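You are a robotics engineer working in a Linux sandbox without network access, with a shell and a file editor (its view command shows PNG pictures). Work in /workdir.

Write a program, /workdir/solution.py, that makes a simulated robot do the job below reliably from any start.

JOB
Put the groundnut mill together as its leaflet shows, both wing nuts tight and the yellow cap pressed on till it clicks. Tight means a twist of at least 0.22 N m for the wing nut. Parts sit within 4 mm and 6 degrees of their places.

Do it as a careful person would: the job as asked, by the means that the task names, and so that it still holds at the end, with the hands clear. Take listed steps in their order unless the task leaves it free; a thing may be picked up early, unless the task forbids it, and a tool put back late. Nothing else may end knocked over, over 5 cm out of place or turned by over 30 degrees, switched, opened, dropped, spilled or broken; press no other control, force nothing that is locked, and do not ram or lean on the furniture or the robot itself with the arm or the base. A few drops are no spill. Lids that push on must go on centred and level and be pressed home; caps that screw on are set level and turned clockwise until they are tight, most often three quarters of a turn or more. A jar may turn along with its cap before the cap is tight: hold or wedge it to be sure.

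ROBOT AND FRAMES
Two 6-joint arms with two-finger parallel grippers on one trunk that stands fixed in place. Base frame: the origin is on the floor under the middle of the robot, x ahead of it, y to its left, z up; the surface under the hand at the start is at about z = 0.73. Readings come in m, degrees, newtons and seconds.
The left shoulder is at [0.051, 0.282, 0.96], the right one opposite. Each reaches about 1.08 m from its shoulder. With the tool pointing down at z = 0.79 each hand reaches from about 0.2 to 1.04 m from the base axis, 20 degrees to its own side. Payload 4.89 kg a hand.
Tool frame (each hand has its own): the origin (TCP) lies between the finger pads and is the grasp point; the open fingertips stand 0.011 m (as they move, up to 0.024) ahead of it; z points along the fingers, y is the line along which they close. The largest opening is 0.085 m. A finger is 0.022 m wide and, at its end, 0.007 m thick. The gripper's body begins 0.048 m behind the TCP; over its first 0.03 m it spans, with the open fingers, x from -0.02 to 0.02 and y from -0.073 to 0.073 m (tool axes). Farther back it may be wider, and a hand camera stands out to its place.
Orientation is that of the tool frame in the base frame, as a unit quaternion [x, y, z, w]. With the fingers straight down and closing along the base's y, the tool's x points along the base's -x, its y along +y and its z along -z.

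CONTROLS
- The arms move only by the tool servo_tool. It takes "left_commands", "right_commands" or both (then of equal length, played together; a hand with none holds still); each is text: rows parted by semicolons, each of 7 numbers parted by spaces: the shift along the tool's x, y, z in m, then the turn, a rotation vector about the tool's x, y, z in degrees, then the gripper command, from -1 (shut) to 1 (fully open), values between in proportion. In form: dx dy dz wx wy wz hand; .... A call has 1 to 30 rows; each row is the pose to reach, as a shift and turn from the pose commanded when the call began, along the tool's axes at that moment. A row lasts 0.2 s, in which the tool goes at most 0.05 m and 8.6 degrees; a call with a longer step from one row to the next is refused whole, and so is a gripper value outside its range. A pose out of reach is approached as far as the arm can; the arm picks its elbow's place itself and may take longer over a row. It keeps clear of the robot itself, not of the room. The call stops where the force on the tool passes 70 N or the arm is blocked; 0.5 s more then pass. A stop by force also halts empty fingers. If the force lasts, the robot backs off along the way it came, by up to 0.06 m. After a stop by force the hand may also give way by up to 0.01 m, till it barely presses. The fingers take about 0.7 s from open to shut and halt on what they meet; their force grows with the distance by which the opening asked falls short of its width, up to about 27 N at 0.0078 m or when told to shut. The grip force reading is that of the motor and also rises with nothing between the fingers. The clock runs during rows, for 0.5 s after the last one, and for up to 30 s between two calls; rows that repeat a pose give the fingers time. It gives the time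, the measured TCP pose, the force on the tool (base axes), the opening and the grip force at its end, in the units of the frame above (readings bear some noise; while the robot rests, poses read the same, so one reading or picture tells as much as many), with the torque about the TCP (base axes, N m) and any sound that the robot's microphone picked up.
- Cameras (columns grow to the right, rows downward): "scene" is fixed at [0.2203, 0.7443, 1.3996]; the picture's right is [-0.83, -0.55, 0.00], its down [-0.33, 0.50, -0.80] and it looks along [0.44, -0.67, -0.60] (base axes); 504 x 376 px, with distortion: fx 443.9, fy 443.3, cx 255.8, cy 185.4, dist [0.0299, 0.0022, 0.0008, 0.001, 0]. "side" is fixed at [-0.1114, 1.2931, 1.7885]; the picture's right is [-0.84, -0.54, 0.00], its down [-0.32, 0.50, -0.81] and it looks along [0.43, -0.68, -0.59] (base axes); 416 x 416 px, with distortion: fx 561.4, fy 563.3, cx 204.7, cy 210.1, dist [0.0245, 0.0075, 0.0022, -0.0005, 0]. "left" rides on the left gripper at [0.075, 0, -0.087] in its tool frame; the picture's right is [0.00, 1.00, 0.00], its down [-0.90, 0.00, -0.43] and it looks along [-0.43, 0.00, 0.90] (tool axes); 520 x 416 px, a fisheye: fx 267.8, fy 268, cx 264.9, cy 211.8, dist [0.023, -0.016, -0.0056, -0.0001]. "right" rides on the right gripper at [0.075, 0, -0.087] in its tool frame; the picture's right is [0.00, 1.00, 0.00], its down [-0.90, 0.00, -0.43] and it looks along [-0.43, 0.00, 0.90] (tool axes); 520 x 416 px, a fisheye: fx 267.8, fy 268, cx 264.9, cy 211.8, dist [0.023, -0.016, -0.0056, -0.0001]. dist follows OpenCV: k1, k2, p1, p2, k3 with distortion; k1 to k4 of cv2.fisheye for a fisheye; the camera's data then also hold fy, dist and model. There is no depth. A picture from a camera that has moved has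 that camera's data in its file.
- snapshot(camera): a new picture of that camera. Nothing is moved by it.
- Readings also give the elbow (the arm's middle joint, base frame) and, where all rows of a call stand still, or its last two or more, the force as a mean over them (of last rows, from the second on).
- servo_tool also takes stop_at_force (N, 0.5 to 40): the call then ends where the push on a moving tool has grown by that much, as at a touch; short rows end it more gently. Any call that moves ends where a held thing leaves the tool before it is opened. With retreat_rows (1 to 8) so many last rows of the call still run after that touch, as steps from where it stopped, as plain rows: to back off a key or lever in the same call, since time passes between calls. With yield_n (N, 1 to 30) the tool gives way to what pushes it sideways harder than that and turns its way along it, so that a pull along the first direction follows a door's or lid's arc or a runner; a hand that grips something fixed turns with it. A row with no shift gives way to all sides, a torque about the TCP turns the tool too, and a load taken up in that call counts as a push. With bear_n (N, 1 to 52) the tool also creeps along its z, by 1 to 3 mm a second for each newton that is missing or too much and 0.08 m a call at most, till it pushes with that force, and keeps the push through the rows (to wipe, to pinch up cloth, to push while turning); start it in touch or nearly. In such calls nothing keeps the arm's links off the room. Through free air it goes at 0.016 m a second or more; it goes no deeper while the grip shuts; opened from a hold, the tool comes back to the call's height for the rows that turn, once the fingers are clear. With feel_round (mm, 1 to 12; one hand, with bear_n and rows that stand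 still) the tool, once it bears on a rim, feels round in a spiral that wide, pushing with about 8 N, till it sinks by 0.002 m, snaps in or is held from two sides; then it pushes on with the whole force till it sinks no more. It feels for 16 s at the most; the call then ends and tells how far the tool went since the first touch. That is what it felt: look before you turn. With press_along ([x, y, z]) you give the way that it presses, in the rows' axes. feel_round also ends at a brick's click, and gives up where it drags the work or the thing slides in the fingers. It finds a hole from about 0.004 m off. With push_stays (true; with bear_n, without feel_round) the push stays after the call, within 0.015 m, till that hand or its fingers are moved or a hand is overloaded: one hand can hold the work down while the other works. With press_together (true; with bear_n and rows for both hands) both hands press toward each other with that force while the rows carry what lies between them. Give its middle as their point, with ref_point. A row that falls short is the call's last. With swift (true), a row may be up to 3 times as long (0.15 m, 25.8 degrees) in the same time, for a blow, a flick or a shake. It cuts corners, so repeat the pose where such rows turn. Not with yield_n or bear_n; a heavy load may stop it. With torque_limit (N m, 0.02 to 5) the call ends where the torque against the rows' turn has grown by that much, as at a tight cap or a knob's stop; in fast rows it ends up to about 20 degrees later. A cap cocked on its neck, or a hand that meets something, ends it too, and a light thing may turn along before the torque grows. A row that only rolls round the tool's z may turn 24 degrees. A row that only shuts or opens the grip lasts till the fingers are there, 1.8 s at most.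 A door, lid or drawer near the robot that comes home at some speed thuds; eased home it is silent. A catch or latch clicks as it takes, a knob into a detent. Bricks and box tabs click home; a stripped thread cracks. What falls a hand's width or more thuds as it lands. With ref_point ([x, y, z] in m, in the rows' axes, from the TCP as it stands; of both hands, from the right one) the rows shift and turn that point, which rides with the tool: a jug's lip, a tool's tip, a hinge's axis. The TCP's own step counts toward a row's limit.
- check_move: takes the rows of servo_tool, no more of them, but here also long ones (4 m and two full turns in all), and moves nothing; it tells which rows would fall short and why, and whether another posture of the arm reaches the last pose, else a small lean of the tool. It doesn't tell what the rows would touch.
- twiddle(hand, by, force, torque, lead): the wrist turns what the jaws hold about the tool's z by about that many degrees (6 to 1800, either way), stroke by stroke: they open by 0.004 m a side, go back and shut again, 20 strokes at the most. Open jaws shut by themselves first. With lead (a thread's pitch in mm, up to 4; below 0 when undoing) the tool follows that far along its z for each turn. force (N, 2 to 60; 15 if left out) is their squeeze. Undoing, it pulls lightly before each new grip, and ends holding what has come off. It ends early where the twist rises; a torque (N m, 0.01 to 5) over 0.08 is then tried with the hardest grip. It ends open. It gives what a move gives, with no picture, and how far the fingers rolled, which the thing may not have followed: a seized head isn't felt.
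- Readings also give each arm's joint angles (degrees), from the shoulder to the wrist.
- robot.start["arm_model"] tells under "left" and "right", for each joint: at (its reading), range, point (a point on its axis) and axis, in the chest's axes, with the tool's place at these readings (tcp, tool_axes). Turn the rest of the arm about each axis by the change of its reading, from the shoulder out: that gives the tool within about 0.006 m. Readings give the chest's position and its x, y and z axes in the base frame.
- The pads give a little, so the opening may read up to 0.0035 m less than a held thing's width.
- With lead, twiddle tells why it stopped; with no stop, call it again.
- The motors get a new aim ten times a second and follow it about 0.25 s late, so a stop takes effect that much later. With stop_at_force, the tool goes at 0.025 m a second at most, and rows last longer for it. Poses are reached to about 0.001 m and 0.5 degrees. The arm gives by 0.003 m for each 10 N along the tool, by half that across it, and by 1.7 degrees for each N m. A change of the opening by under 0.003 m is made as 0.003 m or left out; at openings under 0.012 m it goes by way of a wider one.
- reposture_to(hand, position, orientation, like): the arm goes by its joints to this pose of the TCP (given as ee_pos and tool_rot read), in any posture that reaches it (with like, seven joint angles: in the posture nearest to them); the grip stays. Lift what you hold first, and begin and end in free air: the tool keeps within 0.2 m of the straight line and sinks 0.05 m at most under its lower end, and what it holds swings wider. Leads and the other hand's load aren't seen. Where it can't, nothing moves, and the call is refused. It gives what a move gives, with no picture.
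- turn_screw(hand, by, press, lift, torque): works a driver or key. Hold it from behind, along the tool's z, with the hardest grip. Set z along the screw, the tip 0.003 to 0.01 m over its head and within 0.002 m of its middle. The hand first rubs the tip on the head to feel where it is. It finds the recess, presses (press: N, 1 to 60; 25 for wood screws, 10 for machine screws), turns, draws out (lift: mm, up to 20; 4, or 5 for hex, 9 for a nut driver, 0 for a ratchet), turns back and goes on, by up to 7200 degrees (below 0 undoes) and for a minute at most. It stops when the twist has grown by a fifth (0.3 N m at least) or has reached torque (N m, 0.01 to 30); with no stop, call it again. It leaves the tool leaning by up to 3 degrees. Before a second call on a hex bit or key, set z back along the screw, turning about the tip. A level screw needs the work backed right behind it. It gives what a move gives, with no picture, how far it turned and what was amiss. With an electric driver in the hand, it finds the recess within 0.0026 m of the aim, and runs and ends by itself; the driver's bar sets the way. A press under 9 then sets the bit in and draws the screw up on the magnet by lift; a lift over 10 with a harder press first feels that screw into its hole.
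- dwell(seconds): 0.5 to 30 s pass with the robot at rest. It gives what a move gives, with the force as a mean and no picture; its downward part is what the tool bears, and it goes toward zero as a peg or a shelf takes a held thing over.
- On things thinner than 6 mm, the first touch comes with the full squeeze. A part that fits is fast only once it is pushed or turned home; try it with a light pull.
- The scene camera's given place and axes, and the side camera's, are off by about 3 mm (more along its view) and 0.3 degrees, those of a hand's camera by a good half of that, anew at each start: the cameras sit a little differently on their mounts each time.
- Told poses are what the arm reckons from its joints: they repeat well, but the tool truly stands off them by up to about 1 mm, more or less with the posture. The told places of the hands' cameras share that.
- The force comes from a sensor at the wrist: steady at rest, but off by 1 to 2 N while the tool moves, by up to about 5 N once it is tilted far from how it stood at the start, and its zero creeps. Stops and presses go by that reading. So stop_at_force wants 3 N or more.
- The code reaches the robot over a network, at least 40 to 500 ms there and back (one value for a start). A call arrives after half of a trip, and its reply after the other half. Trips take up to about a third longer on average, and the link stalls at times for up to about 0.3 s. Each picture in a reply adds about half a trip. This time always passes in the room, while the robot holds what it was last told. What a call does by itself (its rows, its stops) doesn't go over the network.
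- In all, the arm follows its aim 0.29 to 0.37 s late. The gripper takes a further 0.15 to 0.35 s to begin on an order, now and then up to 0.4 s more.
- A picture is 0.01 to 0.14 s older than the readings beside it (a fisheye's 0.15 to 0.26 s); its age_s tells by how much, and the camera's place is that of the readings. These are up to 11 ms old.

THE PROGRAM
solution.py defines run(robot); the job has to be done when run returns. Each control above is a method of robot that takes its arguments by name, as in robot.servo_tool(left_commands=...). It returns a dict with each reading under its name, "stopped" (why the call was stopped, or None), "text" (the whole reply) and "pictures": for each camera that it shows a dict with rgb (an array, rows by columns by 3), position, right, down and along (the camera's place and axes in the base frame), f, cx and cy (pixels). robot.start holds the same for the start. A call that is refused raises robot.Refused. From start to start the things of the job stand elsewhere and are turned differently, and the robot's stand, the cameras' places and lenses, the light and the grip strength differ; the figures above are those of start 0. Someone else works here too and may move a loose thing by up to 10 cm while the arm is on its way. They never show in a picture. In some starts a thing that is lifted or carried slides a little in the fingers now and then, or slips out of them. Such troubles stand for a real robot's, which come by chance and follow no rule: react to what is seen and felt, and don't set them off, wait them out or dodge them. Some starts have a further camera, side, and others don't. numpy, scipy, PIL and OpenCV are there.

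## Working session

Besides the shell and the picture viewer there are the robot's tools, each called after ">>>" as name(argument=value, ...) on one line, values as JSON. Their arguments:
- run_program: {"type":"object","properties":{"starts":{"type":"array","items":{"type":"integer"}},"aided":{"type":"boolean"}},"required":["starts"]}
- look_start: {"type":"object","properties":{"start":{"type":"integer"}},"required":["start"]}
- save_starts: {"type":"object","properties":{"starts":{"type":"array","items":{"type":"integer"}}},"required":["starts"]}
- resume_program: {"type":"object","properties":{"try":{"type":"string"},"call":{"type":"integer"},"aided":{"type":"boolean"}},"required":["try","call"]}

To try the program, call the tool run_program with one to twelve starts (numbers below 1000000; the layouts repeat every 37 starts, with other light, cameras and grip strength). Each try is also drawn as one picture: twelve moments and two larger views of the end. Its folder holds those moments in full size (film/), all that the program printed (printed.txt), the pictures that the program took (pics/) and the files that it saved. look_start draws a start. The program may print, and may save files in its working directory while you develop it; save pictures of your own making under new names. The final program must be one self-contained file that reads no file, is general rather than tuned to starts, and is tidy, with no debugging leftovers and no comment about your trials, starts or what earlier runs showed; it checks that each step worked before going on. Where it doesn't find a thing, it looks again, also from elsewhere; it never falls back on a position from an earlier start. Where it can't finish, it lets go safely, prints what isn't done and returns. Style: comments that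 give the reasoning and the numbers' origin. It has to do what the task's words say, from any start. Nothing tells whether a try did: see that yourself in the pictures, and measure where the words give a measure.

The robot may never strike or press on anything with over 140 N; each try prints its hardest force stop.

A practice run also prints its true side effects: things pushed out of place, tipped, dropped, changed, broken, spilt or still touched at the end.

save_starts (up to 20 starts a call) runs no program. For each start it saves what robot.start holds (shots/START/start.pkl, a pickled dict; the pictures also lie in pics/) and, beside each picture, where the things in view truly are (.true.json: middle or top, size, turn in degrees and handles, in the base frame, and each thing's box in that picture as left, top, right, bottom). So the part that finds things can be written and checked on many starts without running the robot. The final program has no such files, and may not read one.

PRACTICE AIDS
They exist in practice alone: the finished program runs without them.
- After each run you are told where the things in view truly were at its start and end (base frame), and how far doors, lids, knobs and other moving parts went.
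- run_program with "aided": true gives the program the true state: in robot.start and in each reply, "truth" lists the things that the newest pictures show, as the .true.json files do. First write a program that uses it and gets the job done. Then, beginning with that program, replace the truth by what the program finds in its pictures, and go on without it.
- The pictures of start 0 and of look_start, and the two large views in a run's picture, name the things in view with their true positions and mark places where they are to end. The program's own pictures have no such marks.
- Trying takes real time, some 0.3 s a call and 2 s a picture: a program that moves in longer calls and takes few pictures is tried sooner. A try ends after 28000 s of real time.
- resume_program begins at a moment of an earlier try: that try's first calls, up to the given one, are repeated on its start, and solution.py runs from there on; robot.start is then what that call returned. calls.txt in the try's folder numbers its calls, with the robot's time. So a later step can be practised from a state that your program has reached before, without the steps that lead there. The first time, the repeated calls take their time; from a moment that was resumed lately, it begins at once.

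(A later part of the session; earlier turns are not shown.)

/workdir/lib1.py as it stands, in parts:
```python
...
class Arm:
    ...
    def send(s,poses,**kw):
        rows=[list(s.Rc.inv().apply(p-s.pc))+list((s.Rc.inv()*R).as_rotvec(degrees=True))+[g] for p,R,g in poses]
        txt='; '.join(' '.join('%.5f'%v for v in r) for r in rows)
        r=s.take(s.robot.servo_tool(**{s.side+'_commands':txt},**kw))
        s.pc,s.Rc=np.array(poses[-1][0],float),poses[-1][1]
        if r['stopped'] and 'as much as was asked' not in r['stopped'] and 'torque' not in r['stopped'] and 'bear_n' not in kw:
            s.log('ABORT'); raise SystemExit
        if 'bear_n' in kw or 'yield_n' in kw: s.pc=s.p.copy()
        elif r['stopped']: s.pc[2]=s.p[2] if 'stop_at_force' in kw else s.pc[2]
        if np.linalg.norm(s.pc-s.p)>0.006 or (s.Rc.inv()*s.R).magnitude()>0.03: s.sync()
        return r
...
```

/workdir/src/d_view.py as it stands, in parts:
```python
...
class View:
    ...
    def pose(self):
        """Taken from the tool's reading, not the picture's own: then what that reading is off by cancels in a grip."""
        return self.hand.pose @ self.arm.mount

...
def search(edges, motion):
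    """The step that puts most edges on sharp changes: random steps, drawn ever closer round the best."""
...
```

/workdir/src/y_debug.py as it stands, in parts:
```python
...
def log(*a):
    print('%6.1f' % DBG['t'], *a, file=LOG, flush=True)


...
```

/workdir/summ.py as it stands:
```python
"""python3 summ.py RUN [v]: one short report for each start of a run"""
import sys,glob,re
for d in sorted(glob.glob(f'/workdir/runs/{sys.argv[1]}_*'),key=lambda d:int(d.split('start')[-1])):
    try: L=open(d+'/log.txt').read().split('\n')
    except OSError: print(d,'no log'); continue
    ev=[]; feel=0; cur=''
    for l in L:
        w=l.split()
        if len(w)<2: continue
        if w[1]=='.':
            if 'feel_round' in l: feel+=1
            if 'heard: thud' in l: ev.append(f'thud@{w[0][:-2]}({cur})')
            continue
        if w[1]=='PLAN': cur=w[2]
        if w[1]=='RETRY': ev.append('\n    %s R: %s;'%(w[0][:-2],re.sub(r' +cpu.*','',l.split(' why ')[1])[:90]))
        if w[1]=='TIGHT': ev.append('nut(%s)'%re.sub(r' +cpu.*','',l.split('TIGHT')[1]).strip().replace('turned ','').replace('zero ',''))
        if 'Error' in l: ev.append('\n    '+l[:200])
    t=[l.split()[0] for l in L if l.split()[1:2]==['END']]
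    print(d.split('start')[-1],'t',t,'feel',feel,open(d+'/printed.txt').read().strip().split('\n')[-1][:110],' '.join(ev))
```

>>> run_program(starts=[0,1,3,4,6,7,8,15,16,20,25,36], aided=true)

```text
start 0: the program ran to its end; ended at 1780 s after 876 calls; force stops 0; side effects: none; picture: runs/025_start0/film.png
truly, at the start (base frame, m): mill base middle [0.756, 0.148, 0.823], turned -89.0 degrees; paste pan middle [0.822, 0.354, 0.747], turned -29.0 degrees; spindle bush middle [0.891, 0.162, 0.748], turned 90.0 degrees; mill spindle middle [0.81, -0.058, 0.843], turned -95.0 degrees; grinding burr middle [0.559, 0.392, 0.737], turned -104.0 degrees; feed worm middle [0.512, 0.303, 0.75], turned -180.0 degrees; post spacer middle [0.504, -0.05, 0.762], turned -5.0 degrees; post spacer middle [0.775, -0.16, 0.762], turned -173.0 degrees; post spacer middle [0.915, -0.046, 0.762], turned -109.0 degrees; post spacer middle [0.707, -0.099, 0.762], turned 104.0 degrees; grinding plate middle [0.637, 0.149, 0.736], turned -89.0 degrees; mill hopper middle [0.668, 0.352, 0.76], turned -89.0 degrees; mill bridge middle [0.539, 0.077, 0.736], turned 72.0 degrees; mill crank middle [0.596, -0.092, 0.759], turned 1.0 degrees; wing nut middle [0.908, 0.077, 0.739], turned -84.0 degrees; wing nut middle [0.521, -0.146, 0.739], turned 160.0 degrees
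truly, at the end (base frame, m): mill base middle [0.756, 0.147, 0.823], turned -89.0 degrees; paste pan middle [0.756, 0.148, 0.761], turned -43.0 degrees; spindle bush middle [0.756, 0.147, 0.767], turned 91.0 degrees; mill spindle middle [0.756, 0.146, 0.852], turned -89.0 degrees; grinding burr middle [0.755, 0.147, 0.799], turned -149.0 degrees; feed worm middle [0.755, 0.147, 0.826], turned 150.0 degrees; post spacer middle [0.757, 0.079, 0.776], turned -5.0 degrees; post spacer middle [0.755, 0.215, 0.853], turned -129.0 degrees; post spacer middle [0.757, 0.08, 0.853], turned -93.0 degrees; post spacer middle [0.754, 0.216, 0.776], turned 148.0 degrees; grinding plate middle [0.756, 0.147, 0.814], turned -89.0 degrees; mill hopper middle [0.755, 0.147, 0.841], turned -102.0 degrees; mill bridge middle [0.756, 0.146, 0.908], turned 91.0 degrees; mill crank middle [0.596, -0.092, 0.759], turned 1.0 degrees; wing nut middle [0.751, 0.204, 0.935], turned -75.0 degrees; wing nut middle [0.757, 0.079, 0.911], turned -161.0 degrees
Trying again: the bridge slipped out of the fingers.
Trying again: the wing nut does not get tight.
Trying again: the wing nut does not get tight.
Trying again: the wing nut is not down on the bridge.
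Trying again: the wing nut is not down on the bridge.
Trying again: the wing nut does not go in.
Trying again: the wing nut does not go in.
Trying again: the left arm has no free way.
Trying again: the left arm has no free way.
Trying again: the left arm has no free way.
Trying again: the left arm has no free way.
Not done, because the left arm has no free way. Still to mount: wing nut, crank, cap

start 1: the program ran to its end; ended at 3997 s after 2303 calls; force stops 0; side effects: none; picture: runs/025_start1/film.png
truly, at the start (base frame, m): mill base middle [0.799, 0.258, 0.823], turned 59.0 degrees; paste pan middle [0.83, 0.467, 0.747], turned 14.0 degrees; spindle bush middle [0.582, 0.365, 0.748], turned -87.0 degrees; mill spindle middle [0.842, 0.043, 0.843], turned -102.0 degrees; grinding burr middle [0.586, 0.49, 0.737], turned -98.0 degrees; feed worm middle [0.549, 0.104, 0.75], turned -135.0 degrees; post spacer middle [0.667, 0.126, 0.762], turned -109.0 degrees; post spacer middle [0.686, 0.235, 0.746], turned 87.0 degrees; post spacer middle [0.674, -0.063, 0.762], turned 21.0 degrees; post spacer middle [0.896, -0.061, 0.762], turned -19.0 degrees; grinding plate middle [0.631, 0.192, 0.736], turned -92.0 degrees; mill hopper middle [0.695, 0.465, 0.76], turned -17.0 degrees; mill bridge middle [0.544, 0.242, 0.736], turned -84.0 degrees; mill crank middle [0.608, -0.003, 0.759], turned -91.0 degrees; wing nut middle [0.722, 0.088, 0.739], turned 100.0 degrees; wing nut middle [0.539, 0.043, 0.739], turned -7.0 degrees
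truly, at the end (base frame, m): mill base middle [0.799, 0.258, 0.823], turned 59.0 degrees; paste pan middle [0.799, 0.258, 0.761], turned -32.0 degrees; spindle bush middle [0.8, 0.258, 0.767], turned -104.0 degrees; mill spindle middle [0.8, 0.258, 0.852], turned -121.0 degrees; grinding burr middle [0.8, 0.258, 0.798], turned -121.0 degrees; feed worm middle [0.8, 0.258, 0.826], turned -121.0 degrees; post spacer middle [0.765, 0.199, 0.776], turned -101.0 degrees; post spacer middle [0.687, 0.234, 0.746], turned 87.0 degrees; post spacer middle [0.834, 0.316, 0.776], turned 51.0 degrees; post spacer middle [0.765, 0.2, 0.853], turned -7.0 degrees; grinding plate middle [0.799, 0.258, 0.814], turned -121.0 degrees; mill hopper middle [0.799, 0.258, 0.841], turned -30.0 degrees; mill bridge middle [0.544, 0.242, 0.736], turned -84.0 degrees; mill crank middle [0.608, -0.003, 0.759], turned -91.0 degrees; wing nut middle [0.616, 0.125, 0.739], turned 100.0 degrees; wing nut middle [0.539, 0.043, 0.739], turned -7.0 degrees
Trying again: the pan is not where it was.
Trying again: a move was refused (row 3 steps farther than a row can; nothing moved).
Trying again: a move was refused (row 2 steps farther than a row can; nothing moved).
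Not done, because it takes too many moves. Still to mount: spacer, bridge, wing nut, wing nut, crank, cap

start 3: the program ran to its end; ended at 1455 s after 680 calls; force stops 0; side effects: none; picture: runs/025_start3/film.png
truly, at the start (base frame, m): mill base middle [0.768, 0.185, 0.823], turned -93.0 degrees; paste pan middle [0.842, 0.38, 0.747], turned -62.0 degrees; spindle bush middle [0.891, 0.146, 0.748], turned -41.0 degrees; mill spindle middle [0.804, -0.037, 0.843], turned -88.0 degrees; grinding burr middle [0.552, 0.414, 0.737], turned -126.0 degrees; feed worm middle [0.53, -0.002, 0.75], turned 28.0 degrees; post spacer middle [0.619, 0.247, 0.762], turned 33.0 degrees; post spacer middle [0.653, 0.194, 0.762], turned -8.0 degrees; post spacer middle [0.911, 0.027, 0.762], turned 127.0 degrees; post spacer middle [0.844, -0.035, 0.774], turned -111.0 degrees; grinding plate middle [0.62, 0.245, 0.736], turned -89.0 degrees; mill hopper middle [0.666, 0.434, 0.76], turned 170.0 degrees; mill bridge middle [0.55, 0.175, 0.736], turned -90.0 degrees; mill crank middle [0.635, 0.041, 0.759], turned 174.0 degrees; wing nut middle [0.607, 0.094, 0.739], turned -17.0 degrees; wing nut middle [0.688, -0.082, 0.739], turned -32.0 degrees
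truly, at the end (base frame, m): mill base middle [0.768, 0.185, 0.823], turned -93.0 degrees; paste pan middle [0.768, 0.185, 0.761], turned -81.0 degrees; spindle bush middle [0.768, 0.185, 0.767], turned -45.0 degrees; mill spindle middle [0.768, 0.185, 0.852], turned -94.0 degrees; grinding burr middle [0.768, 0.185, 0.799], turned -153.0 degrees; feed worm middle [0.768, 0.185, 0.826], turned 27.0 degrees; post spacer middle [0.764, 0.117, 0.776], turned 16.0 degrees; post spacer middle [0.772, 0.253, 0.776], turned -5.0 degrees; post spacer middle [0.772, 0.253, 0.853], turned 138.0 degrees; post spacer middle [0.764, 0.117, 0.853], turned -100.0 degrees; grinding plate middle [0.768, 0.185, 0.814], turned -93.0 degrees; mill hopper middle [0.768, 0.186, 0.841], turned 137.0 degrees; mill bridge middle [0.768, 0.185, 0.891], turned -93.0 degrees; mill crank middle [0.765, 0.141, 0.952], turned -94.0 degrees; wing nut middle [0.772, 0.253, 0.906], turned -32.0 degrees; wing nut middle [0.764, 0.117, 0.906], turned -49.0 degrees
Trying again: the hopper is not where it was.
The mill is together.

start 4: the program ran to its end; ended at 1730 s after 978 calls; force stops 0; side effects: none; picture: runs/025_start4/film.png
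truly, at the start (base frame, m): mill base middle [0.798, 0.169, 0.823], turned -93.0 degrees; paste pan middle [0.919, 0.357, 0.747], turned 175.0 degrees; spindle bush middle [0.828, 0.4, 0.748], turned -90.0 degrees; mill spindle middle [0.804, -0.047, 0.843], turned -93.0 degrees; grinding burr middle [0.587, 0.444, 0.737], turned -144.0 degrees; feed worm middle [0.936, 0.131, 0.75], turned 74.0 degrees; post spacer middle [0.63, 0.187, 0.762], turned 7.0 degrees; post spacer middle [0.66, 0.123, 0.762], turned -27.0 degrees; post spacer middle [0.873, 0.05, 0.762], turned 17.0 degrees; post spacer middle [0.909, 0.055, 0.762], turned 57.0 degrees; grinding plate middle [0.685, 0.175, 0.736], turned -90.0 degrees; mill hopper middle [0.72, 0.347, 0.76], turned -120.0 degrees; mill bridge middle [0.6, 0.175, 0.736], turned -90.0 degrees; mill crank middle [0.666, -0.025, 0.759], turned 78.0 degrees; wing nut middle [0.912, -0.049, 0.739], turned 148.0 degrees; wing nut middle [0.557, -0.024, 0.739], turned 120.0 degrees
truly, at the end (base frame, m): mill base middle [0.798, 0.169, 0.823], turned -93.0 degrees; paste pan middle [0.799, 0.169, 0.761], turned 158.0 degrees; spindle bush middle [0.798, 0.169, 0.767], turned -115.0 degrees; mill spindle middle [0.798, 0.168, 0.852], turned -94.0 degrees; grinding burr middle [0.798, 0.168, 0.799], turned -158.0 degrees; feed worm middle [0.798, 0.168, 0.826], turned 86.0 degrees; post spacer middle [0.801, 0.237, 0.776], turned 19.0 degrees; post spacer middle [0.794, 0.101, 0.776], turned -35.0 degrees; post spacer middle [0.794, 0.101, 0.853], turned 22.0 degrees; post spacer middle [0.801, 0.236, 0.853], turned 69.0 degrees; grinding plate middle [0.798, 0.169, 0.814], turned -93.0 degrees; mill hopper middle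 [0.798, 0.169, 0.841], turned 133.0 degrees; mill bridge middle [0.798, 0.167, 0.907], turned -93.0 degrees; mill crank middle [0.666, -0.025, 0.759], turned 78.0 degrees; wing nut middle [0.856, -0.026, 0.751], turned 149.0 degrees; wing nut middle [0.794, 0.101, 0.911], turned -132.0 degrees
Trying again: the hopper slipped out of the fingers.
Trying again: the bridge slipped out of the fingers.
Trying again: the fingers lost the wing nut.
Trying again: the wing nut does not get tight.
Trying again: the wing nut is not down on the bridge.
Trying again: the wing nut is not down on the bridge.
Trying again: the wing nut is not down on the bridge.
Trying again: the wing nut slipped out of the fingers.
Trying again: the wing nut slipped out of the fingers.
Trying again: there is no way to take the wing nut.
Trying again: there is no way to take the wing nut.
Trying again: there is no way to take the wing nut.
Trying again: there is no way to take the wing nut.
Not done, because there is no way to take the wing nut. Still to mount: wing nut, crank, cap

start 6: the program ran to its end; ended at 1582 s after 735 calls; force stops 0; side effects: none; picture: runs/025_start6/film.png
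truly, at the start (base frame, m): mill base middle [0.855, 0.003, 0.823], turned -95.0 degrees; paste pan middle [0.875, 0.27, 0.747], turned 75.0 degrees; spindle bush middle [0.623, 0.298, 0.748], turned -92.0 degrees; mill spindle middle [0.85, -0.18, 0.843], turned -90.0 degrees; grinding burr middle [0.628, 0.197, 0.737], turned 2.0 degrees; feed worm middle [0.567, 0.302, 0.75], turned 148.0 degrees; post spacer middle [0.581, 0.125, 0.762], turned -58.0 degrees; post spacer middle [0.658, -0.005, 0.774], turned -150.0 degrees; post spacer middle [0.936, -0.23, 0.762], turned 169.0 degrees; post spacer middle [0.762, -0.09, 0.762], turned -132.0 degrees; grinding plate middle [0.681, -0.023, 0.736], turned -83.0 degrees; mill hopper middle [0.735, 0.267, 0.76], turned 83.0 degrees; mill bridge middle [0.6, 0.025, 0.736], turned -90.0 degrees; mill crank middle [0.653, -0.198, 0.759], turned -179.0 degrees; wing nut middle [0.962, 0.133, 0.739], turned 7.0 degrees; wing nut middle [0.599, -0.116, 0.739], turned 59.0 degrees
truly, at the end (base frame, m): mill base middle [0.83, 0.022, 0.823], turned -95.0 degrees; paste pan middle [0.831, 0.022, 0.761], turned 55.0 degrees; spindle bush middle [0.83, 0.022, 0.767], turned -114.0 degrees; mill spindle middle [0.83, 0.022, 0.852], turned -94.0 degrees; grinding burr middle [0.83, 0.022, 0.799], turned 25.0 degrees; feed worm middle [0.831, 0.022, 0.826], turned 146.0 degrees; post spacer middle [0.836, 0.09, 0.776], turned -52.0 degrees; post spacer middle [0.824, -0.045, 0.776], turned -160.0 degrees; post spacer middle [0.836, 0.09, 0.853], turned -166.0 degrees; post spacer middle [0.824, -0.046, 0.853], turned -124.0 degrees; grinding plate middle [0.83, 0.022, 0.814], turned -95.0 degrees; mill hopper middle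 [0.829, 0.022, 0.841], turned 61.0 degrees; mill bridge middle [0.83, 0.022, 0.891], turned -95.0 degrees; mill crank middle [0.827, -0.022, 0.952], turned -94.0 degrees; wing nut middle [0.836, 0.09, 0.906], turned -39.0 degrees; wing nut middle [0.824, -0.046, 0.906], turned 24.0 degrees
Trying again: there is no way to take the base.
The mill is together.

start 7: the program ran to its end; ended at 3829 s after 2128 calls; force stops 0; side effects: none; picture: runs/025_start7/film.png
truly, at the start (base frame, m): mill base middle [0.865, 0.075, 0.823], turned -90.0 degrees; paste pan middle [0.896, 0.291, 0.747], turned 37.0 degrees; spindle bush middle [0.962, 0.157, 0.748], turned -124.0 degrees; mill spindle middle [0.914, -0.145, 0.843], turned -89.0 degrees; grinding burr middle [0.643, 0.217, 0.737], turned 135.0 degrees; feed worm middle [0.729, 0.218, 0.75], turned -123.0 degrees; post spacer middle [0.705, 0.118, 0.762], turned 113.0 degrees; post spacer middle [0.968, 0.013, 0.762], turned 144.0 degrees; post spacer middle [0.924, -0.038, 0.762], turned 9.0 degrees; post spacer middle [0.726, 0.069, 0.774], turned -127.0 degrees; grinding plate middle [0.749, 0.072, 0.736], turned -89.0 degrees; mill hopper middle [0.749, 0.325, 0.76], turned 84.0 degrees; mill bridge middle [0.647, 0.066, 0.736], turned -98.0 degrees; mill crank middle [0.687, -0.093, 0.759], turned -99.0 degrees; wing nut middle [0.997, 0.089, 0.739], turned -8.0 degrees; wing nut middle [0.813, -0.124, 0.739], turned 141.0 degrees
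truly, at the end (base frame, m): mill base middle [0.865, 0.075, 0.823], turned -90.0 degrees; paste pan middle [0.896, 0.291, 0.747], turned 37.0 degrees; spindle bush middle [0.781, 0.245, 0.748], turned -124.0 degrees; mill spindle middle [0.914, -0.145, 0.843], turned -89.0 degrees; grinding burr middle [0.643, 0.217, 0.737], turned 135.0 degrees; feed worm middle [0.729, 0.218, 0.75], turned -123.0 degrees; post spacer middle [0.691, 0.111, 0.762], turned 108.0 degrees; post spacer middle [0.691, 0.171, 0.762], turned 144.0 degrees; post spacer middle [0.751, -0.084, 0.762], turned 9.0 degrees; post spacer middle [0.691, 0.26, 0.762], turned -127.0 degrees; grinding plate middle [0.749, 0.072, 0.736], turned -89.0 degrees; mill hopper middle [0.749, 0.325, 0.76], turned 84.0 degrees; mill bridge middle [0.647, 0.066, 0.736], turned -98.0 degrees; mill crank middle [0.687, -0.093, 0.759], turned -99.0 degrees; wing nut middle [0.997, 0.089, 0.739], turned -8.0 degrees; wing nut middle [0.813, -0.124, 0.739], turned 141.0 degrees
Not done, because it takes too many moves. Still to mount: bush, pan, spindle, burr, worm, spacer, spacer, plate, hopper, spacer, spacer, bridge, wing nut, wing nut, crank, cap

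start 8: the program ran to its end; ended at 4145 s after 2222 calls; force stops 0; side effects: none; picture: runs/025_start8/film.png
truly, at the start (base frame, m): mill base middle [0.865, 0.125, 0.823], turned -90.0 degrees; paste pan middle [0.97, 0.384, 0.747], turned -82.0 degrees; spindle bush middle [0.712, 0.247, 0.748], turned -101.0 degrees; mill spindle middle [0.9, -0.08, 0.843], turned -90.0 degrees; grinding burr middle [0.621, 0.399, 0.737], turned 74.0 degrees; feed worm middle [0.953, 0.294, 0.75], turned -84.0 degrees; post spacer middle [0.705, 0.133, 0.751], turned 72.0 degrees; post spacer middle [0.781, 0.055, 0.762], turned 115.0 degrees; post spacer middle [0.744, 0.056, 0.774], turned 4.0 degrees; post spacer middle [0.984, -0.01, 0.762], turned 107.0 degrees; grinding plate middle [0.735, 0.125, 0.736], turned -90.0 degrees; mill hopper middle [0.775, 0.38, 0.76], turned 86.0 degrees; mill bridge middle [0.646, 0.118, 0.736], turned -101.0 degrees; mill crank middle [0.695, -0.053, 0.759], turned -126.0 degrees; wing nut middle [0.978, 0.157, 0.739], turned -75.0 degrees; wing nut middle [0.785, -0.009, 0.739], turned -89.0 degrees
truly, at the end (base frame, m): 
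Trying again: the plate slipped out of the fingers.
Trying again: the plate slipped out of the fingers.
Not done, because it takes too many moves. Still to mount: bush, pan, spindle, burr, worm, spacer, spacer, plate, hopper, spacer, spacer, bridge, wing nut, wing nut, crank, cap

start 15: the program ran to its end; ended at 1095 s after 492 calls; force stops 6, the hardest at 94 N; side effects: none; picture: runs/025_start15/film.png
truly, at the start (base frame, m): mill base middle [0.765, 0.125, 0.823], turned -90.0 degrees; paste pan middle [0.807, 0.292, 0.747], turned 2.0 degrees; spindle bush middle [0.566, 0.35, 0.748], turned 30.0 degrees; mill spindle middle [0.806, -0.087, 0.843], turned -90.0 degrees; grinding burr middle [0.517, 0.429, 0.737], turned -72.0 degrees; feed worm middle [0.502, 0.242, 0.75], turned -63.0 degrees; post spacer middle [0.711, 0.007, 0.739], turned -120.0 degrees; post spacer middle [0.543, 0.062, 0.762], turned 86.0 degrees; post spacer middle [0.622, 0.112, 0.774], turned 120.0 degrees; post spacer middle [0.713, -0.067, 0.762], turned 111.0 degrees; grinding plate middle [0.647, 0.124, 0.736], turned -87.0 degrees; mill hopper middle [0.659, 0.291, 0.76], turned -82.0 degrees; mill bridge middle [0.528, 0.115, 0.736], turned -95.0 degrees; mill crank middle [0.499, -0.048, 0.759], turned -97.0 degrees; wing nut middle [0.899, 0.07, 0.739], turned 82.0 degrees; wing nut middle [0.673, -0.005, 0.739], turned 145.0 degrees
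truly, at the end (base frame, m): mill base middle [0.765, 0.125, 0.823], turned -90.0 degrees; paste pan middle [0.766, 0.125, 0.761], turned -13.0 degrees; spindle bush middle [0.764, 0.124, 0.767], turned 26.0 degrees; mill spindle middle [0.761, 0.126, 0.848], turned -61.0 degrees; grinding burr middle [0.785, 0.124, 0.804], turned -62.0 degrees; feed worm middle [0.77, 0.125, 0.831], turned -62.0 degrees; post spacer middle [0.764, 0.057, 0.872], turned 28.0 degrees; post spacer middle [0.765, 0.193, 0.776], turned 103.0 degrees; post spacer middle [0.765, 0.057, 0.776], turned 130.0 degrees; post spacer middle [0.764, 0.193, 0.874], turned 120.0 degrees; grinding plate middle [0.765, 0.125, 0.834], turned -90.0 degrees; mill hopper middle [0.759, 0.126, 0.863], turned -90.0 degrees; mill bridge middle [0.735, 0.127, 0.897], turned -79.0 degrees; mill crank middle [0.499, -0.048, 0.759], turned -97.0 degrees; wing nut middle [0.899, 0.07, 0.739], turned 82.0 degrees; wing nut middle [0.673, -0.005, 0.739], turned 145.0 degrees
Trying again: the worm cannot be made out.
Trying again: the bridge does not go in.
Trying again: the left arm met something.
Trying again: the left arm met something.
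Trying again: the left arm met something.
Trying again: the left arm met something.
Trying again: the left arm met something.
Not done, because the left arm met something. Still to mount: bridge, wing nut, wing nut, crank, cap

start 16: the program ran to its end; ended at 4651 s after 2182 calls; force stops 0; side effects: none; picture: runs/025_start16/film.png
truly, at the start (base frame, m): mill base middle [0.848, 0.042, 0.823], turned -82.0 degrees; paste pan middle [0.911, 0.308, 0.747], turned 0.0 degrees; spindle bush middle [0.926, 0.212, 0.748], turned 11.0 degrees; mill spindle middle [0.843, -0.146, 0.843], turned -93.0 degrees; grinding burr middle [0.589, 0.258, 0.737], turned -121.0 degrees; feed worm middle [0.782, 0.208, 0.75], turned 99.0 degrees; post spacer middle [0.549, 0.051, 0.762], turned -87.0 degrees; post spacer middle [0.849, 0.187, 0.762], turned -93.0 degrees; post spacer middle [0.819, -0.248, 0.739], turned 28.0 degrees; post spacer middle [0.719, 0.066, 0.774], turned -98.0 degrees; grinding plate middle [0.699, 0.076, 0.736], turned -98.0 degrees; mill hopper middle [0.745, 0.325, 0.76], turned 149.0 degrees; mill bridge middle [0.603, 0.054, 0.736], turned -93.0 degrees; mill crank middle [0.599, -0.16, 0.759], turned 63.0 degrees; wing nut middle [0.71, 0.203, 0.739], turned 24.0 degrees; wing nut middle [0.692, -0.081, 0.739], turned 42.0 degrees
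truly, at the end (base frame, m): mill base middle [0.848, 0.042, 0.823], turned -82.0 degrees; paste pan middle [0.911, 0.308, 0.747], turned 0.0 degrees; spindle bush middle [0.926, 0.212, 0.748], turned 11.0 degrees; mill spindle middle [0.843, -0.146, 0.843], turned -93.0 degrees; grinding burr middle [0.589, 0.258, 0.737], turned -121.0 degrees; feed worm middle [0.675, 0.14, 0.75], turned 101.0 degrees; post spacer middle [0.549, 0.051, 0.762], turned -87.0 degrees; post spacer middle [0.631, 0.185, 0.762], turned -93.0 degrees; post spacer middle [0.819, -0.248, 0.739], turned 28.0 degrees; post spacer middle [0.675, 0.26, 0.762], turned -97.0 degrees; grinding plate middle [0.676, 0.005, 0.736], turned -97.0 degrees; mill hopper middle [0.745, 0.325, 0.76], turned 149.0 degrees; mill bridge middle [0.603, 0.054, 0.736], turned -93.0 degrees; mill crank middle [0.599, -0.16, 0.759], turned 63.0 degrees; wing nut middle [0.71, 0.203, 0.739], turned 24.0 degrees; wing nut middle [0.692, -0.081, 0.739], turned 42.0 degrees
Trying again: there is no way to take the spacer.
Not done, because it takes too many moves. Still to mount: bush, pan, spindle, burr, worm, spacer, spacer, plate, hopper, spacer, spacer, bridge, wing nut, wing nut, crank, cap

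start 20: the program ran to its end; ended at 3731 s after 2127 calls; force stops 0; side effects: none; picture: runs/025_start20/film.png
truly, at the start (base frame, m): mill base middle [0.855, 0.052, 0.823], turned -97.0 degrees; paste pan middle [0.943, 0.249, 0.747], turned 94.0 degrees; spindle bush middle [0.84, 0.213, 0.748], turned -125.0 degrees; mill spindle middle [0.883, -0.134, 0.843], turned -95.0 degrees; grinding burr middle [0.621, 0.214, 0.737], turned 121.0 degrees; feed worm middle [0.747, -0.047, 0.75], turned -58.0 degrees; post spacer middle [0.706, 0.087, 0.774], turned 126.0 degrees; post spacer middle [0.895, -0.09, 0.774], turned -27.0 degrees; post spacer middle [1.007, 0.023, 0.762], turned 54.0 degrees; post spacer middle [0.754, -0.099, 0.762], turned 2.0 degrees; grinding plate middle [0.732, 0.075, 0.736], turned -88.0 degrees; mill hopper middle [0.743, 0.337, 0.76], turned 12.0 degrees; mill bridge middle [0.638, 0.024, 0.736], turned 72.0 degrees; mill crank middle [0.705, -0.122, 0.759], turned -90.0 degrees; wing nut middle [0.636, -0.154, 0.739], turned 179.0 degrees; wing nut middle [0.758, -0.154, 0.739], turned -2.0 degrees
truly, at the end (base frame, m): mill base middle [0.855, 0.052, 0.823], turned -97.0 degrees; paste pan middle [0.943, 0.249, 0.747], turned 94.0 degrees; spindle bush middle [0.721, 0.23, 0.748], turned -125.0 degrees; mill spindle middle [0.883, -0.134, 0.843], turned -95.0 degrees; grinding burr middle [0.621, 0.214, 0.737], turned 121.0 degrees; feed worm middle [0.645, -0.101, 0.75], turned -59.0 degrees; post spacer middle [0.81, 0.26, 0.762], turned 126.0 degrees; post spacer middle [0.895, -0.09, 0.774], turned -27.0 degrees; post spacer middle [0.69, -0.011, 0.762], turned 55.0 degrees; post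 spacer middle [0.754, -0.099, 0.762], turned 2.0 degrees; grinding plate middle [0.63, 0.14, 0.736], turned -133.0 degrees; mill hopper middle [0.743, 0.337, 0.76], turned 12.0 degrees; mill bridge middle [0.638, 0.024, 0.736], turned 72.0 degrees; mill crank middle [0.705, -0.122, 0.759], turned -90.0 degrees; wing nut middle [0.636, -0.154, 0.739], turned 179.0 degrees; wing nut middle [0.758, -0.154, 0.739], turned -2.0 degrees
Not done, because it takes too many moves. Still to mount: bush, pan, spindle, burr, worm, spacer, spacer, plate, hopper, spacer, spacer, bridge, wing nut, wing nut, crank, cap

start 25: the program ran to its end; ended at 1635 s after 719 calls; force stops 0; side effects: none; picture: runs/025_start25/film.png
truly, at the start (base frame, m): mill base middle [0.817, 0.064, 0.823], turned -87.0 degrees; paste pan middle [0.879, 0.336, 0.747], turned -82.0 degrees; spindle bush middle [0.714, 0.204, 0.748], turned -77.0 degrees; mill spindle middle [0.838, -0.122, 0.843], turned -75.0 degrees; grinding burr middle [0.89, 0.214, 0.737], turned -164.0 degrees; feed worm middle [0.662, 0.206, 0.75], turned 94.0 degrees; post spacer middle [0.654, -0.034, 0.762], turned -110.0 degrees; post spacer middle [0.973, -0.077, 0.762], turned -78.0 degrees; post spacer middle [0.727, 0.144, 0.739], turned 128.0 degrees; post spacer middle [0.972, 0.061, 0.762], turned 165.0 degrees; grinding plate middle [0.682, 0.079, 0.736], turned -84.0 degrees; mill hopper middle [0.653, 0.306, 0.76], turned 146.0 degrees; mill bridge middle [0.597, 0.085, 0.736], turned -86.0 degrees; mill crank middle [0.712, -0.108, 0.759], turned -91.0 degrees; wing nut middle [0.921, 0.104, 0.739], turned 56.0 degrees; wing nut middle [0.582, -0.06, 0.739], turned -176.0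 degrees
truly, at the end (base frame, m): mill base middle [0.817, 0.064, 0.823], turned -87.0 degrees; paste pan middle [0.817, 0.064, 0.761], turned -94.0 degrees; spindle bush middle [0.817, 0.064, 0.767], turned -92.0 degrees; mill spindle middle [0.817, 0.064, 0.852], turned -27.0 degrees; grinding burr middle [0.817, 0.063, 0.798], turned -147.0 degrees; feed worm middle [0.817, 0.063, 0.826], turned 93.0 degrees; post spacer middle [0.814, 0.131, 0.776], turned -99.0 degrees; post spacer middle [0.814, 0.132, 0.853], turned -59.0 degrees; post spacer middle [0.82, -0.005, 0.776], turned 16.0 degrees; post spacer middle [0.82, -0.004, 0.853], turned 128.0 degrees; grinding plate middle [0.817, 0.064, 0.814], turned -88.0 degrees; mill hopper middle [0.816, 0.064, 0.841], turned 136.0 degrees; mill bridge middle [0.817, 0.064, 0.891], turned -88.0 degrees; mill crank middle [0.712, -0.108, 0.759], turned -91.0 degrees; wing nut middle [0.921, 0.104, 0.739], turned 56.0 degrees; wing nut middle [0.82, -0.004, 0.906], turned 167.0 degrees
Trying again: there is no way to take the wing nut.
Trying again: there is no way to take the wing nut.
Trying again: there is no way to take the wing nut.
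Trying again: there is no way to take the wing nut.
Trying again: there is no way to take the wing nut.
Trying again: there is no way to take the wing nut.
Not done, because there is no way to take the wing nut. Still to mount: wing nut, crank, cap

start 36: the program ran to its end; ended at 1944 s after 772 calls; force stops 0; side effects: none; picture: runs/025_start36/film.png
truly, at the start (base frame, m): mill base middle [0.769, 0.066, 0.823], turned -83.0 degrees; paste pan middle [0.859, 0.33, 0.747], turned -17.0 degrees; spindle bush middle [0.635, 0.322, 0.748], turned 24.0 degrees; mill spindle middle [0.853, -0.125, 0.843], turned -77.0 degrees; grinding burr middle [0.542, 0.321, 0.737], turned 66.0 degrees; feed worm middle [0.872, 0.131, 0.75], turned 159.0 degrees; post spacer middle [0.694, 0.074, 0.748], turned -116.0 degrees; post spacer middle [0.563, -0.036, 0.762], turned 85.0 degrees; post spacer middle [0.588, -0.031, 0.739], turned -124.0 degrees; post spacer middle [0.76, -0.207, 0.762], turned 18.0 degrees; grinding plate middle [0.639, 0.036, 0.736], turned -85.0 degrees; mill hopper middle [0.668, 0.226, 0.76], turned 172.0 degrees; mill bridge middle [0.55, 0.075, 0.736], turned -90.0 degrees; mill crank middle [0.582, -0.168, 0.759], turned 38.0 degrees; wing nut middle [0.695, -0.105, 0.739], turned -120.0 degrees; wing nut middle [0.754, -0.158, 0.739], turned 94.0 degrees
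truly, at the end (base frame, m): mill base middle [0.769, 0.066, 0.823], turned -83.0 degrees; paste pan middle [0.769, 0.066, 0.761], turned -41.0 degrees; spindle bush middle [0.77, 0.066, 0.767], turned 2.0 degrees; mill spindle middle [0.77, 0.067, 0.852], turned -78.0 degrees; grinding burr middle [0.77, 0.066, 0.799], turned 40.0 degrees; feed worm middle [0.769, 0.066, 0.826], turned 163.0 degrees; post spacer middle [0.778, -0.002, 0.776], turned 171.0 degrees; post spacer middle [0.762, 0.134, 0.776], turned 118.0 degrees; post spacer middle [0.777, -0.002, 0.853], turned 164.0 degrees; post spacer middle [0.761, 0.134, 0.853], turned 40.0 degrees; grinding plate middle [0.77, 0.066, 0.814], turned -83.0 degrees; mill hopper middle [0.769, 0.065, 0.841], turned 176.0 degrees; mill bridge middle [0.77, 0.066, 0.891], turned -83.0 degrees; mill crank middle [0.76, 0.109, 0.952], turned 102.0 degrees; wing nut middle [0.761, 0.134, 0.906], turned -126.0 degrees; wing nut middle [0.777, -0.002, 0.906], turned 79.0 degrees
Trying again: the hopper slipped out of the fingers.
Trying again: there is no way to take the bridge.
The mill is together.
```

```bash
cd /workdir && cat > lg.py <<'E'
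"""python3 lg.py RUN START t0 t1 [notags|tag regex]"""
import sys,re
run,s,t0,t1=sys.argv[1],sys.argv[2],float(sys.argv[3]),float(sys.argv[4]); pat=sys.argv[5] if len(sys.argv)>5 else ''
keep=False
for l in open(f'/workdir/runs/{run}_start{s}/log.txt'):
    m=re.match(r' *(\d+\.\d) ',l)
    if m: keep=t0<=float(m.group(1))<=t1 and (re.search(pat,l) if pat else ' SETTLE' not in l)
    if keep:
        l=re.sub(r' +cpu.*','',l.rstrip()).replace("'stop_at_force'",'S').replace("'bear_n', 'press_along', 'feel_round'",'feel').replace("'bear_n', 'press_along'",'press').replace('the left tool went since the first touch','went').replace('the right tool went since the first touch','went')
        l=re.sub(r'stopped in row \d+ \(\w+ hand\): ','',l); l=re.sub(r'; the commanded pose.*?\'','\'',l); l=l.replace(' []','').replace("it sank and bears again, or is held from two sides",'sank')
        print(re.sub(r' +',' ',l).replace('[ ','[').replace(' ]',']')[:230])
E
python3 summ.py 025 | grep -v '^    ' | cut -c1-250; grep -h "RETRY.*bridge slipped" runs/025_start0/log.txt runs/025_start4/log.txt | cut -c1-8
```

```text
0 t ['1780.4'] feel 19 Not done, because the left arm has no free way. Still to mount: wing nut, crank, cap 
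1 t ['3996.7'] feel 5 Not done, because it takes too many moves. Still to mount: spacer, bridge, wing nut, wing nut, crank, cap 
3 t ['1455.4'] feel 4 The mill is together. 
4 t ['1730.1'] feel 6 Not done, because there is no way to take the wing nut. Still to mount: wing nut, crank, cap 
6 t ['1581.5'] feel 5 The mill is together. 
7 t ['3828.8'] feel 0 Not done, because it takes too many moves. Still to mount: bush, pan, spindle, burr, worm, spacer, spacer, pla 
8 t ['4144.8'] feel 0 Not done, because it takes too many moves. Still to mount: bush, pan, spindle, burr, worm, spacer, spacer, pla 
15 t ['1094.7'] feel 17 Not done, because the left arm met something. Still to mount: bridge, wing nut, wing nut, crank, cap 
16 t ['4651.1'] feel 0 Not done, because it takes too many moves. Still to mount: bush, pan, spindle, burr, worm, spacer, spacer, pla 
20 t ['3731.0'] feel 0 Not done, because it takes too many moves. Still to mount: bush, pan, spindle, burr, worm, spacer, spacer, pla 
25 t ['1634.5'] feel 3 Not done, because there is no way to take the wing nut. Still to mount: wing nut, crank, cap thud@362(burr) nut(2162.3021 -0.3894) 
36 t ['1944.2'] feel 7 The mill is together. 
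 808.0 R
 844.9 R
```

```bash
cd /workdir && python3 lg.py 025 0 765 830 | head -40; echo; python3 lg.py 025 4 822 862 | head -24
```

```text
 766.0 . 355 l 6 [0.757 0.147 0.9865] roll 100.9 tilt 1.3 w 0.0317 F [0.9, 0.3, -1.4] tw -0.03
 769.4 . 356 l 13 [0.7567 0.1474 0.9543] roll 100.7 tilt 1.8 w 0.0317 F [0.3, 0.0, -1.8] tw -0.02 [S]
 771.1 . 357 l 5 [0.7564 0.1461 0.9467] roll 100.6 tilt 1.2 w 0.0317 F [0.5, -0.5, -2.4] tw -0.01 [S]
 772.6 . 358 l 16 [0.7564 0.147 0.9404] roll 100.7 tilt 1.2 w 0.0317 F [1.0, 0.0, -2.1] tw -0.05 [S] ['F']
 772.6 LOWERED foot 0.1845 through 0.158
 779.4 . 359 l 3 [0.7565 0.1463 0.9288] roll 101.7 tilt 1.9 w 0.0317 F [-0.2, 0.3, 0.5] tw -0.04 [feel] ['went: [0.0003, -0.0002, -0.0019]', 'sank']
 780.6 . 360 l 10 [0.7564 0.1463 0.9288] roll 101.5 tilt 1.9 w 0.0317 F [0.2, -0.3, 0.9] tw -0.02 [S] ['F']
 780.6 LOWERED foot 0.1729 through 0.158
 785.5 . 361 l 3 [0.756 0.1463 0.9287] roll 101.7 tilt 1.4 w 0.0317 F [0.9, -1.2, -1.1] tw -0.00 [feel] ['went: [-0.0004, 0.0, -0.0001]', 'sank']
 786.6 . 362 l 10 [0.756 0.1463 0.9287] roll 101.7 tilt 1.4 w 0.0317 F [0.4, -0.6, -2.0] tw 0.02 [S] ['F']
 787.5 . 363 l 1 [0.756 0.1462 0.9293] roll 101.6 tilt 1.2 w 0.0317 F [0.4, -0.8, -7.1] tw -0.01
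 788.8 . 364 l 3 [0.7556 0.1462 0.9301] roll 102.3 tilt 1.3 w 0.0317 F [-1.5, -0.3, -7.9] tw 0.12
 790.1 . 365 l 10 [0.7559 0.1465 0.9288] roll 102.0 tilt 1.3 w 0.0317 F [-0.2, -0.4, -2.8] tw 0.17 [S] ['F']
 790.1 LOWERED foot 0.1729 through 0.158
 795.6 . 366 l 3 [0.7557 0.1467 0.9285] roll 102.7 tilt 1.5 w 0.0317 F [0.5, -0.2, -2.5] tw -0.02 [feel] ['went: [-0.0002, 0.0002, -0.0003]', 'sank']
 796.8 . 367 l 10 [0.7558 0.1467 0.9285] roll 102.6 tilt 1.5 w 0.0317 F [-0.2, -0.2, -1.8] tw 0.01 [S] ['F']
 797.7 . 368 l 1 [0.7557 0.1465 0.929] roll 102.8 tilt 1.3 w 0.0317 F [0.7, -0.9, -6.8] tw -0.03
 799.0 . 369 l 3 [0.7566 0.1468 0.9297] roll 101.6 tilt 1.3 w 0.0317 F [2.3, -0.6, -7.4] tw -0.20
 800.3 . 370 l 10 [0.756 0.1467 0.9289] roll 101.7 tilt 1.2 w 0.0317 F [0.7, -0.4, -2.4] tw -0.24 [S] ['F']
 800.3 LOWERED foot 0.173 through 0.158
 805.7 . 371 l 3 [0.7552 0.1468 0.9285] roll 101.0 tilt 1.6 w 0.0317 F [2.1, 0.0, -2.0] tw -0.07 [feel] ['went: [-0.0007, 0.0001, -0.0004]', 'sank']
 806.8 . 372 l 10 [0.7554 0.1468 0.9284] roll 100.8 tilt 1.7 w 0.0317 F [0.5, 0.0, -1.8] tw -0.02 [S] ['F']
 806.8 LOWERED foot 0.1725 through 0.167
 808.0 . 373 l 5 [0.7549 0.1467 0.9913] roll 101.0 tilt 1.5 w 0.0130 F [-0.3, -0.1, 0.2] tw 0.00 ['the held thing left the tool']
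 808.0 RETRY why the bridge slipped out of the fingers
 809.5 . 374 l 4 [0.7548 0.1471 0.9975] roll 101.0 tilt 1.6 w 0.0850 F [0.2, -0.3, -0.5] tw -0.00
 811.5 . 375 l 6 [0.7561 0.1469 0.9975] roll 84.8 tilt 0.2 w 0.0850 F [0.2, -0.3, -0.1] tw -0.00
 814.5 . 377 l 11 [0.7561 0.1468 0.9976] roll -95.0 tilt 0.1 w 0.0850 F [0.4, 0.0, 0.5] tw -0.01
 814.5 MILL base [0.7555 0.1475 0.8235] sup 0.35 moved [-0.2 -0. 0.] rot [0. 0. -0.2] ERR [-0.5 -0.5 0.5] yaw -0.2 tilt 0/0.0 [87, 88]
 814.5 AXIS spindle [0.7556 0.1465 0.8518] sup 0.30 moved [0.2 -0.7 0.] rot [0. 0. -1.4] ERR [-0.4 -0.5 -0.2] yaw 2.3 tilt 0/0.0 [87, 88]
 814.5 SEATED bridge [0.7568 0.1473 0.8955] sup 0.34 moved [1.2 -0.2 4.5] rot [0. 0. -0.9] ERR [1.8 0.3 -14.5] yaw -1.1 tilt 9/0.0 colour 0.5818 [87, 88]
 814.5 PLAN wing nut [0.5221 -0.1466 0.7388] left cost 0.0/0.0 tilt 0->0 roll 19->17 rise 0.000 goal [0.7565 0.0795 0.9045]
 820.7 . 379 l 21 [0.5223 -0.146 0.9959] roll 19.5 tilt 0.2 w 0.0302 F [0.4, -0.3, 0.2] tw -0.01
 823.6 . 380 l 11 [0.5229 -0.1466 0.7932] roll 19.1 tilt 0.3 w 0.0302 F [0.5, 0.1, 0.2] tw -0.03
 823.6 HOVER wing nut [0.5217 -0.1461 0.7388] sup 0.38 moved [-0.4 0.5 0.] rot [0. 0. 0.7] ERR [0.7 -0.1 -0.2] yaw -0.3 tilt 0/0.0 [89]
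 825.6 . 382 l 6 [0.5214 -0.1464 0.7928] roll 20.0 tilt 0.3 w 0.0302 F [0.5, -0.2, 0.3] tw -0.02
 828.3 . 383 l 10 [0.5218 -0.1463 0.7581] roll 20.0 tilt 0.3 w 0.0302 F [0.2, -0.2, 0.5] tw -0.02 [S]

 822.5 . 412 l 10 [0.7982 0.1681 0.9287] roll 96.2 tilt 2.0 w 0.0315 F [-0.5, -0.2, -1.8] tw 0.01 [S] ['F']
 823.4 . 413 l 1 [0.798 0.1681 0.9293] roll 96.2 tilt 2.0 w 0.0315 F [-0.7, -0.4, -6.0] tw 0.00
 824.6 . 414 l 3 [0.7976 0.1681 0.9298] roll 96.7 tilt 2.0 w 0.0315 F [-2.4, 0.4, -6.5] tw 0.15
 825.9 . 415 l 10 [0.7978 0.1682 0.9289] roll 96.7 tilt 2.0 w 0.0315 F [-0.5, 0.0, -2.5] tw 0.15 [S] ['F']
 825.9 LOWERED foot 0.1725 through 0.158
 832.3 . 416 l 3 [0.7985 0.1692 0.9273] roll 97.1 tilt 2.4 w 0.0315 F [-1.1, 2.6, -0.7] tw 0.08 [feel] ['went: [0.0004, 0.0009, -0.001]', 'sank']
 833.4 . 417 l 9 [0.7985 0.1692 0.9273] roll 97.1 tilt 2.4 w 0.0315 F [-0.8, 0.6, 0.0] tw 0.07 [S] ['F']
 834.2 . 418 l 1 [0.7986 0.1691 0.9277] roll 97.0 tilt 2.4 w 0.0315 F [-1.8, 2.8, -4.6] tw 0.11
 835.5 . 419 l 3 [0.799 0.1688 0.9287] roll 96.2 tilt 2.3 w 0.0315 F [0.6, -0.2, -7.1] tw -0.06
 836.7 . 420 l 10 [0.7991 0.1689 0.9282] roll 96.0 tilt 2.4 w 0.0315 F [-1.2, 0.4, -2.2] tw -0.01 [S] ['F']
 836.7 LOWERED foot 0.1718 through 0.158
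 842.5 . 421 l 3 [0.7982 0.1684 0.9273] roll 95.2 tilt 1.8 w 0.0315 F [-0.6, 0.0, -2.6] tw 0.01 [feel] ['went: [-0.0009, -0.0005, -0.0007]', 'sank']
 843.5 . 422 l 9 [0.7983 0.1684 0.9273] roll 95.0 tilt 1.8 w 0.0315 F [-0.6, -0.1, -2.2] tw 0.04 [S] ['F']
 843.5 LOWERED foot 0.1709 through 0.167
 844.9 . 423 l 5 [0.7979 0.1681 0.9766] roll 95.2 tilt 1.8 w 0.0000 F [-0.9, 0.1, 6.3] tw 0.00 ['the held thing left the tool']
 844.9 RETRY why the bridge slipped out of the fingers
 846.4 . 424 l 4 [0.7977 0.1681 0.9917] roll 95.2 tilt 1.8 w 0.0850 F [-1.1, 0.2, 0.1] tw 0.01
 848.0 . 425 l 5 [0.7975 0.1682 1.0497] roll 95.2 tilt 1.8 w 0.0850 F [-0.7, -0.1, 0.2] tw 0.01
 852.5 . 426 l 19 [0.6398 0.5193 1.0501] roll -22.9 tilt 0.3 w 0.0850 F [-0.4, 0.0, 0.1] tw 0.02
 853.8 . 428 l 3 [0.6799 0.5194 1.0502] roll -21.4 tilt 0.2 w 0.0850 F [-0.9, 0.8, 0.1] tw 0.02
 856.1 . 430 l 8 [0.7799 0.499 1.0501] roll -17.8 tilt 14.8 w 0.0850 F [-1.0, 0.9, 0.1] tw 0.05
 857.6 . 432 l 3 [0.8194 0.4994 1.0495] roll -17.3 tilt 15.2 w 0.0850 F [0.0, 0.8, 0.8] tw 0.04
 861.2 . 434 l 14 [0.719 0.3986 1.0508] roll 70.1 tilt 0.3 w 0.0850 F [-0.4, 0.2, 0.6] tw 0.02
```

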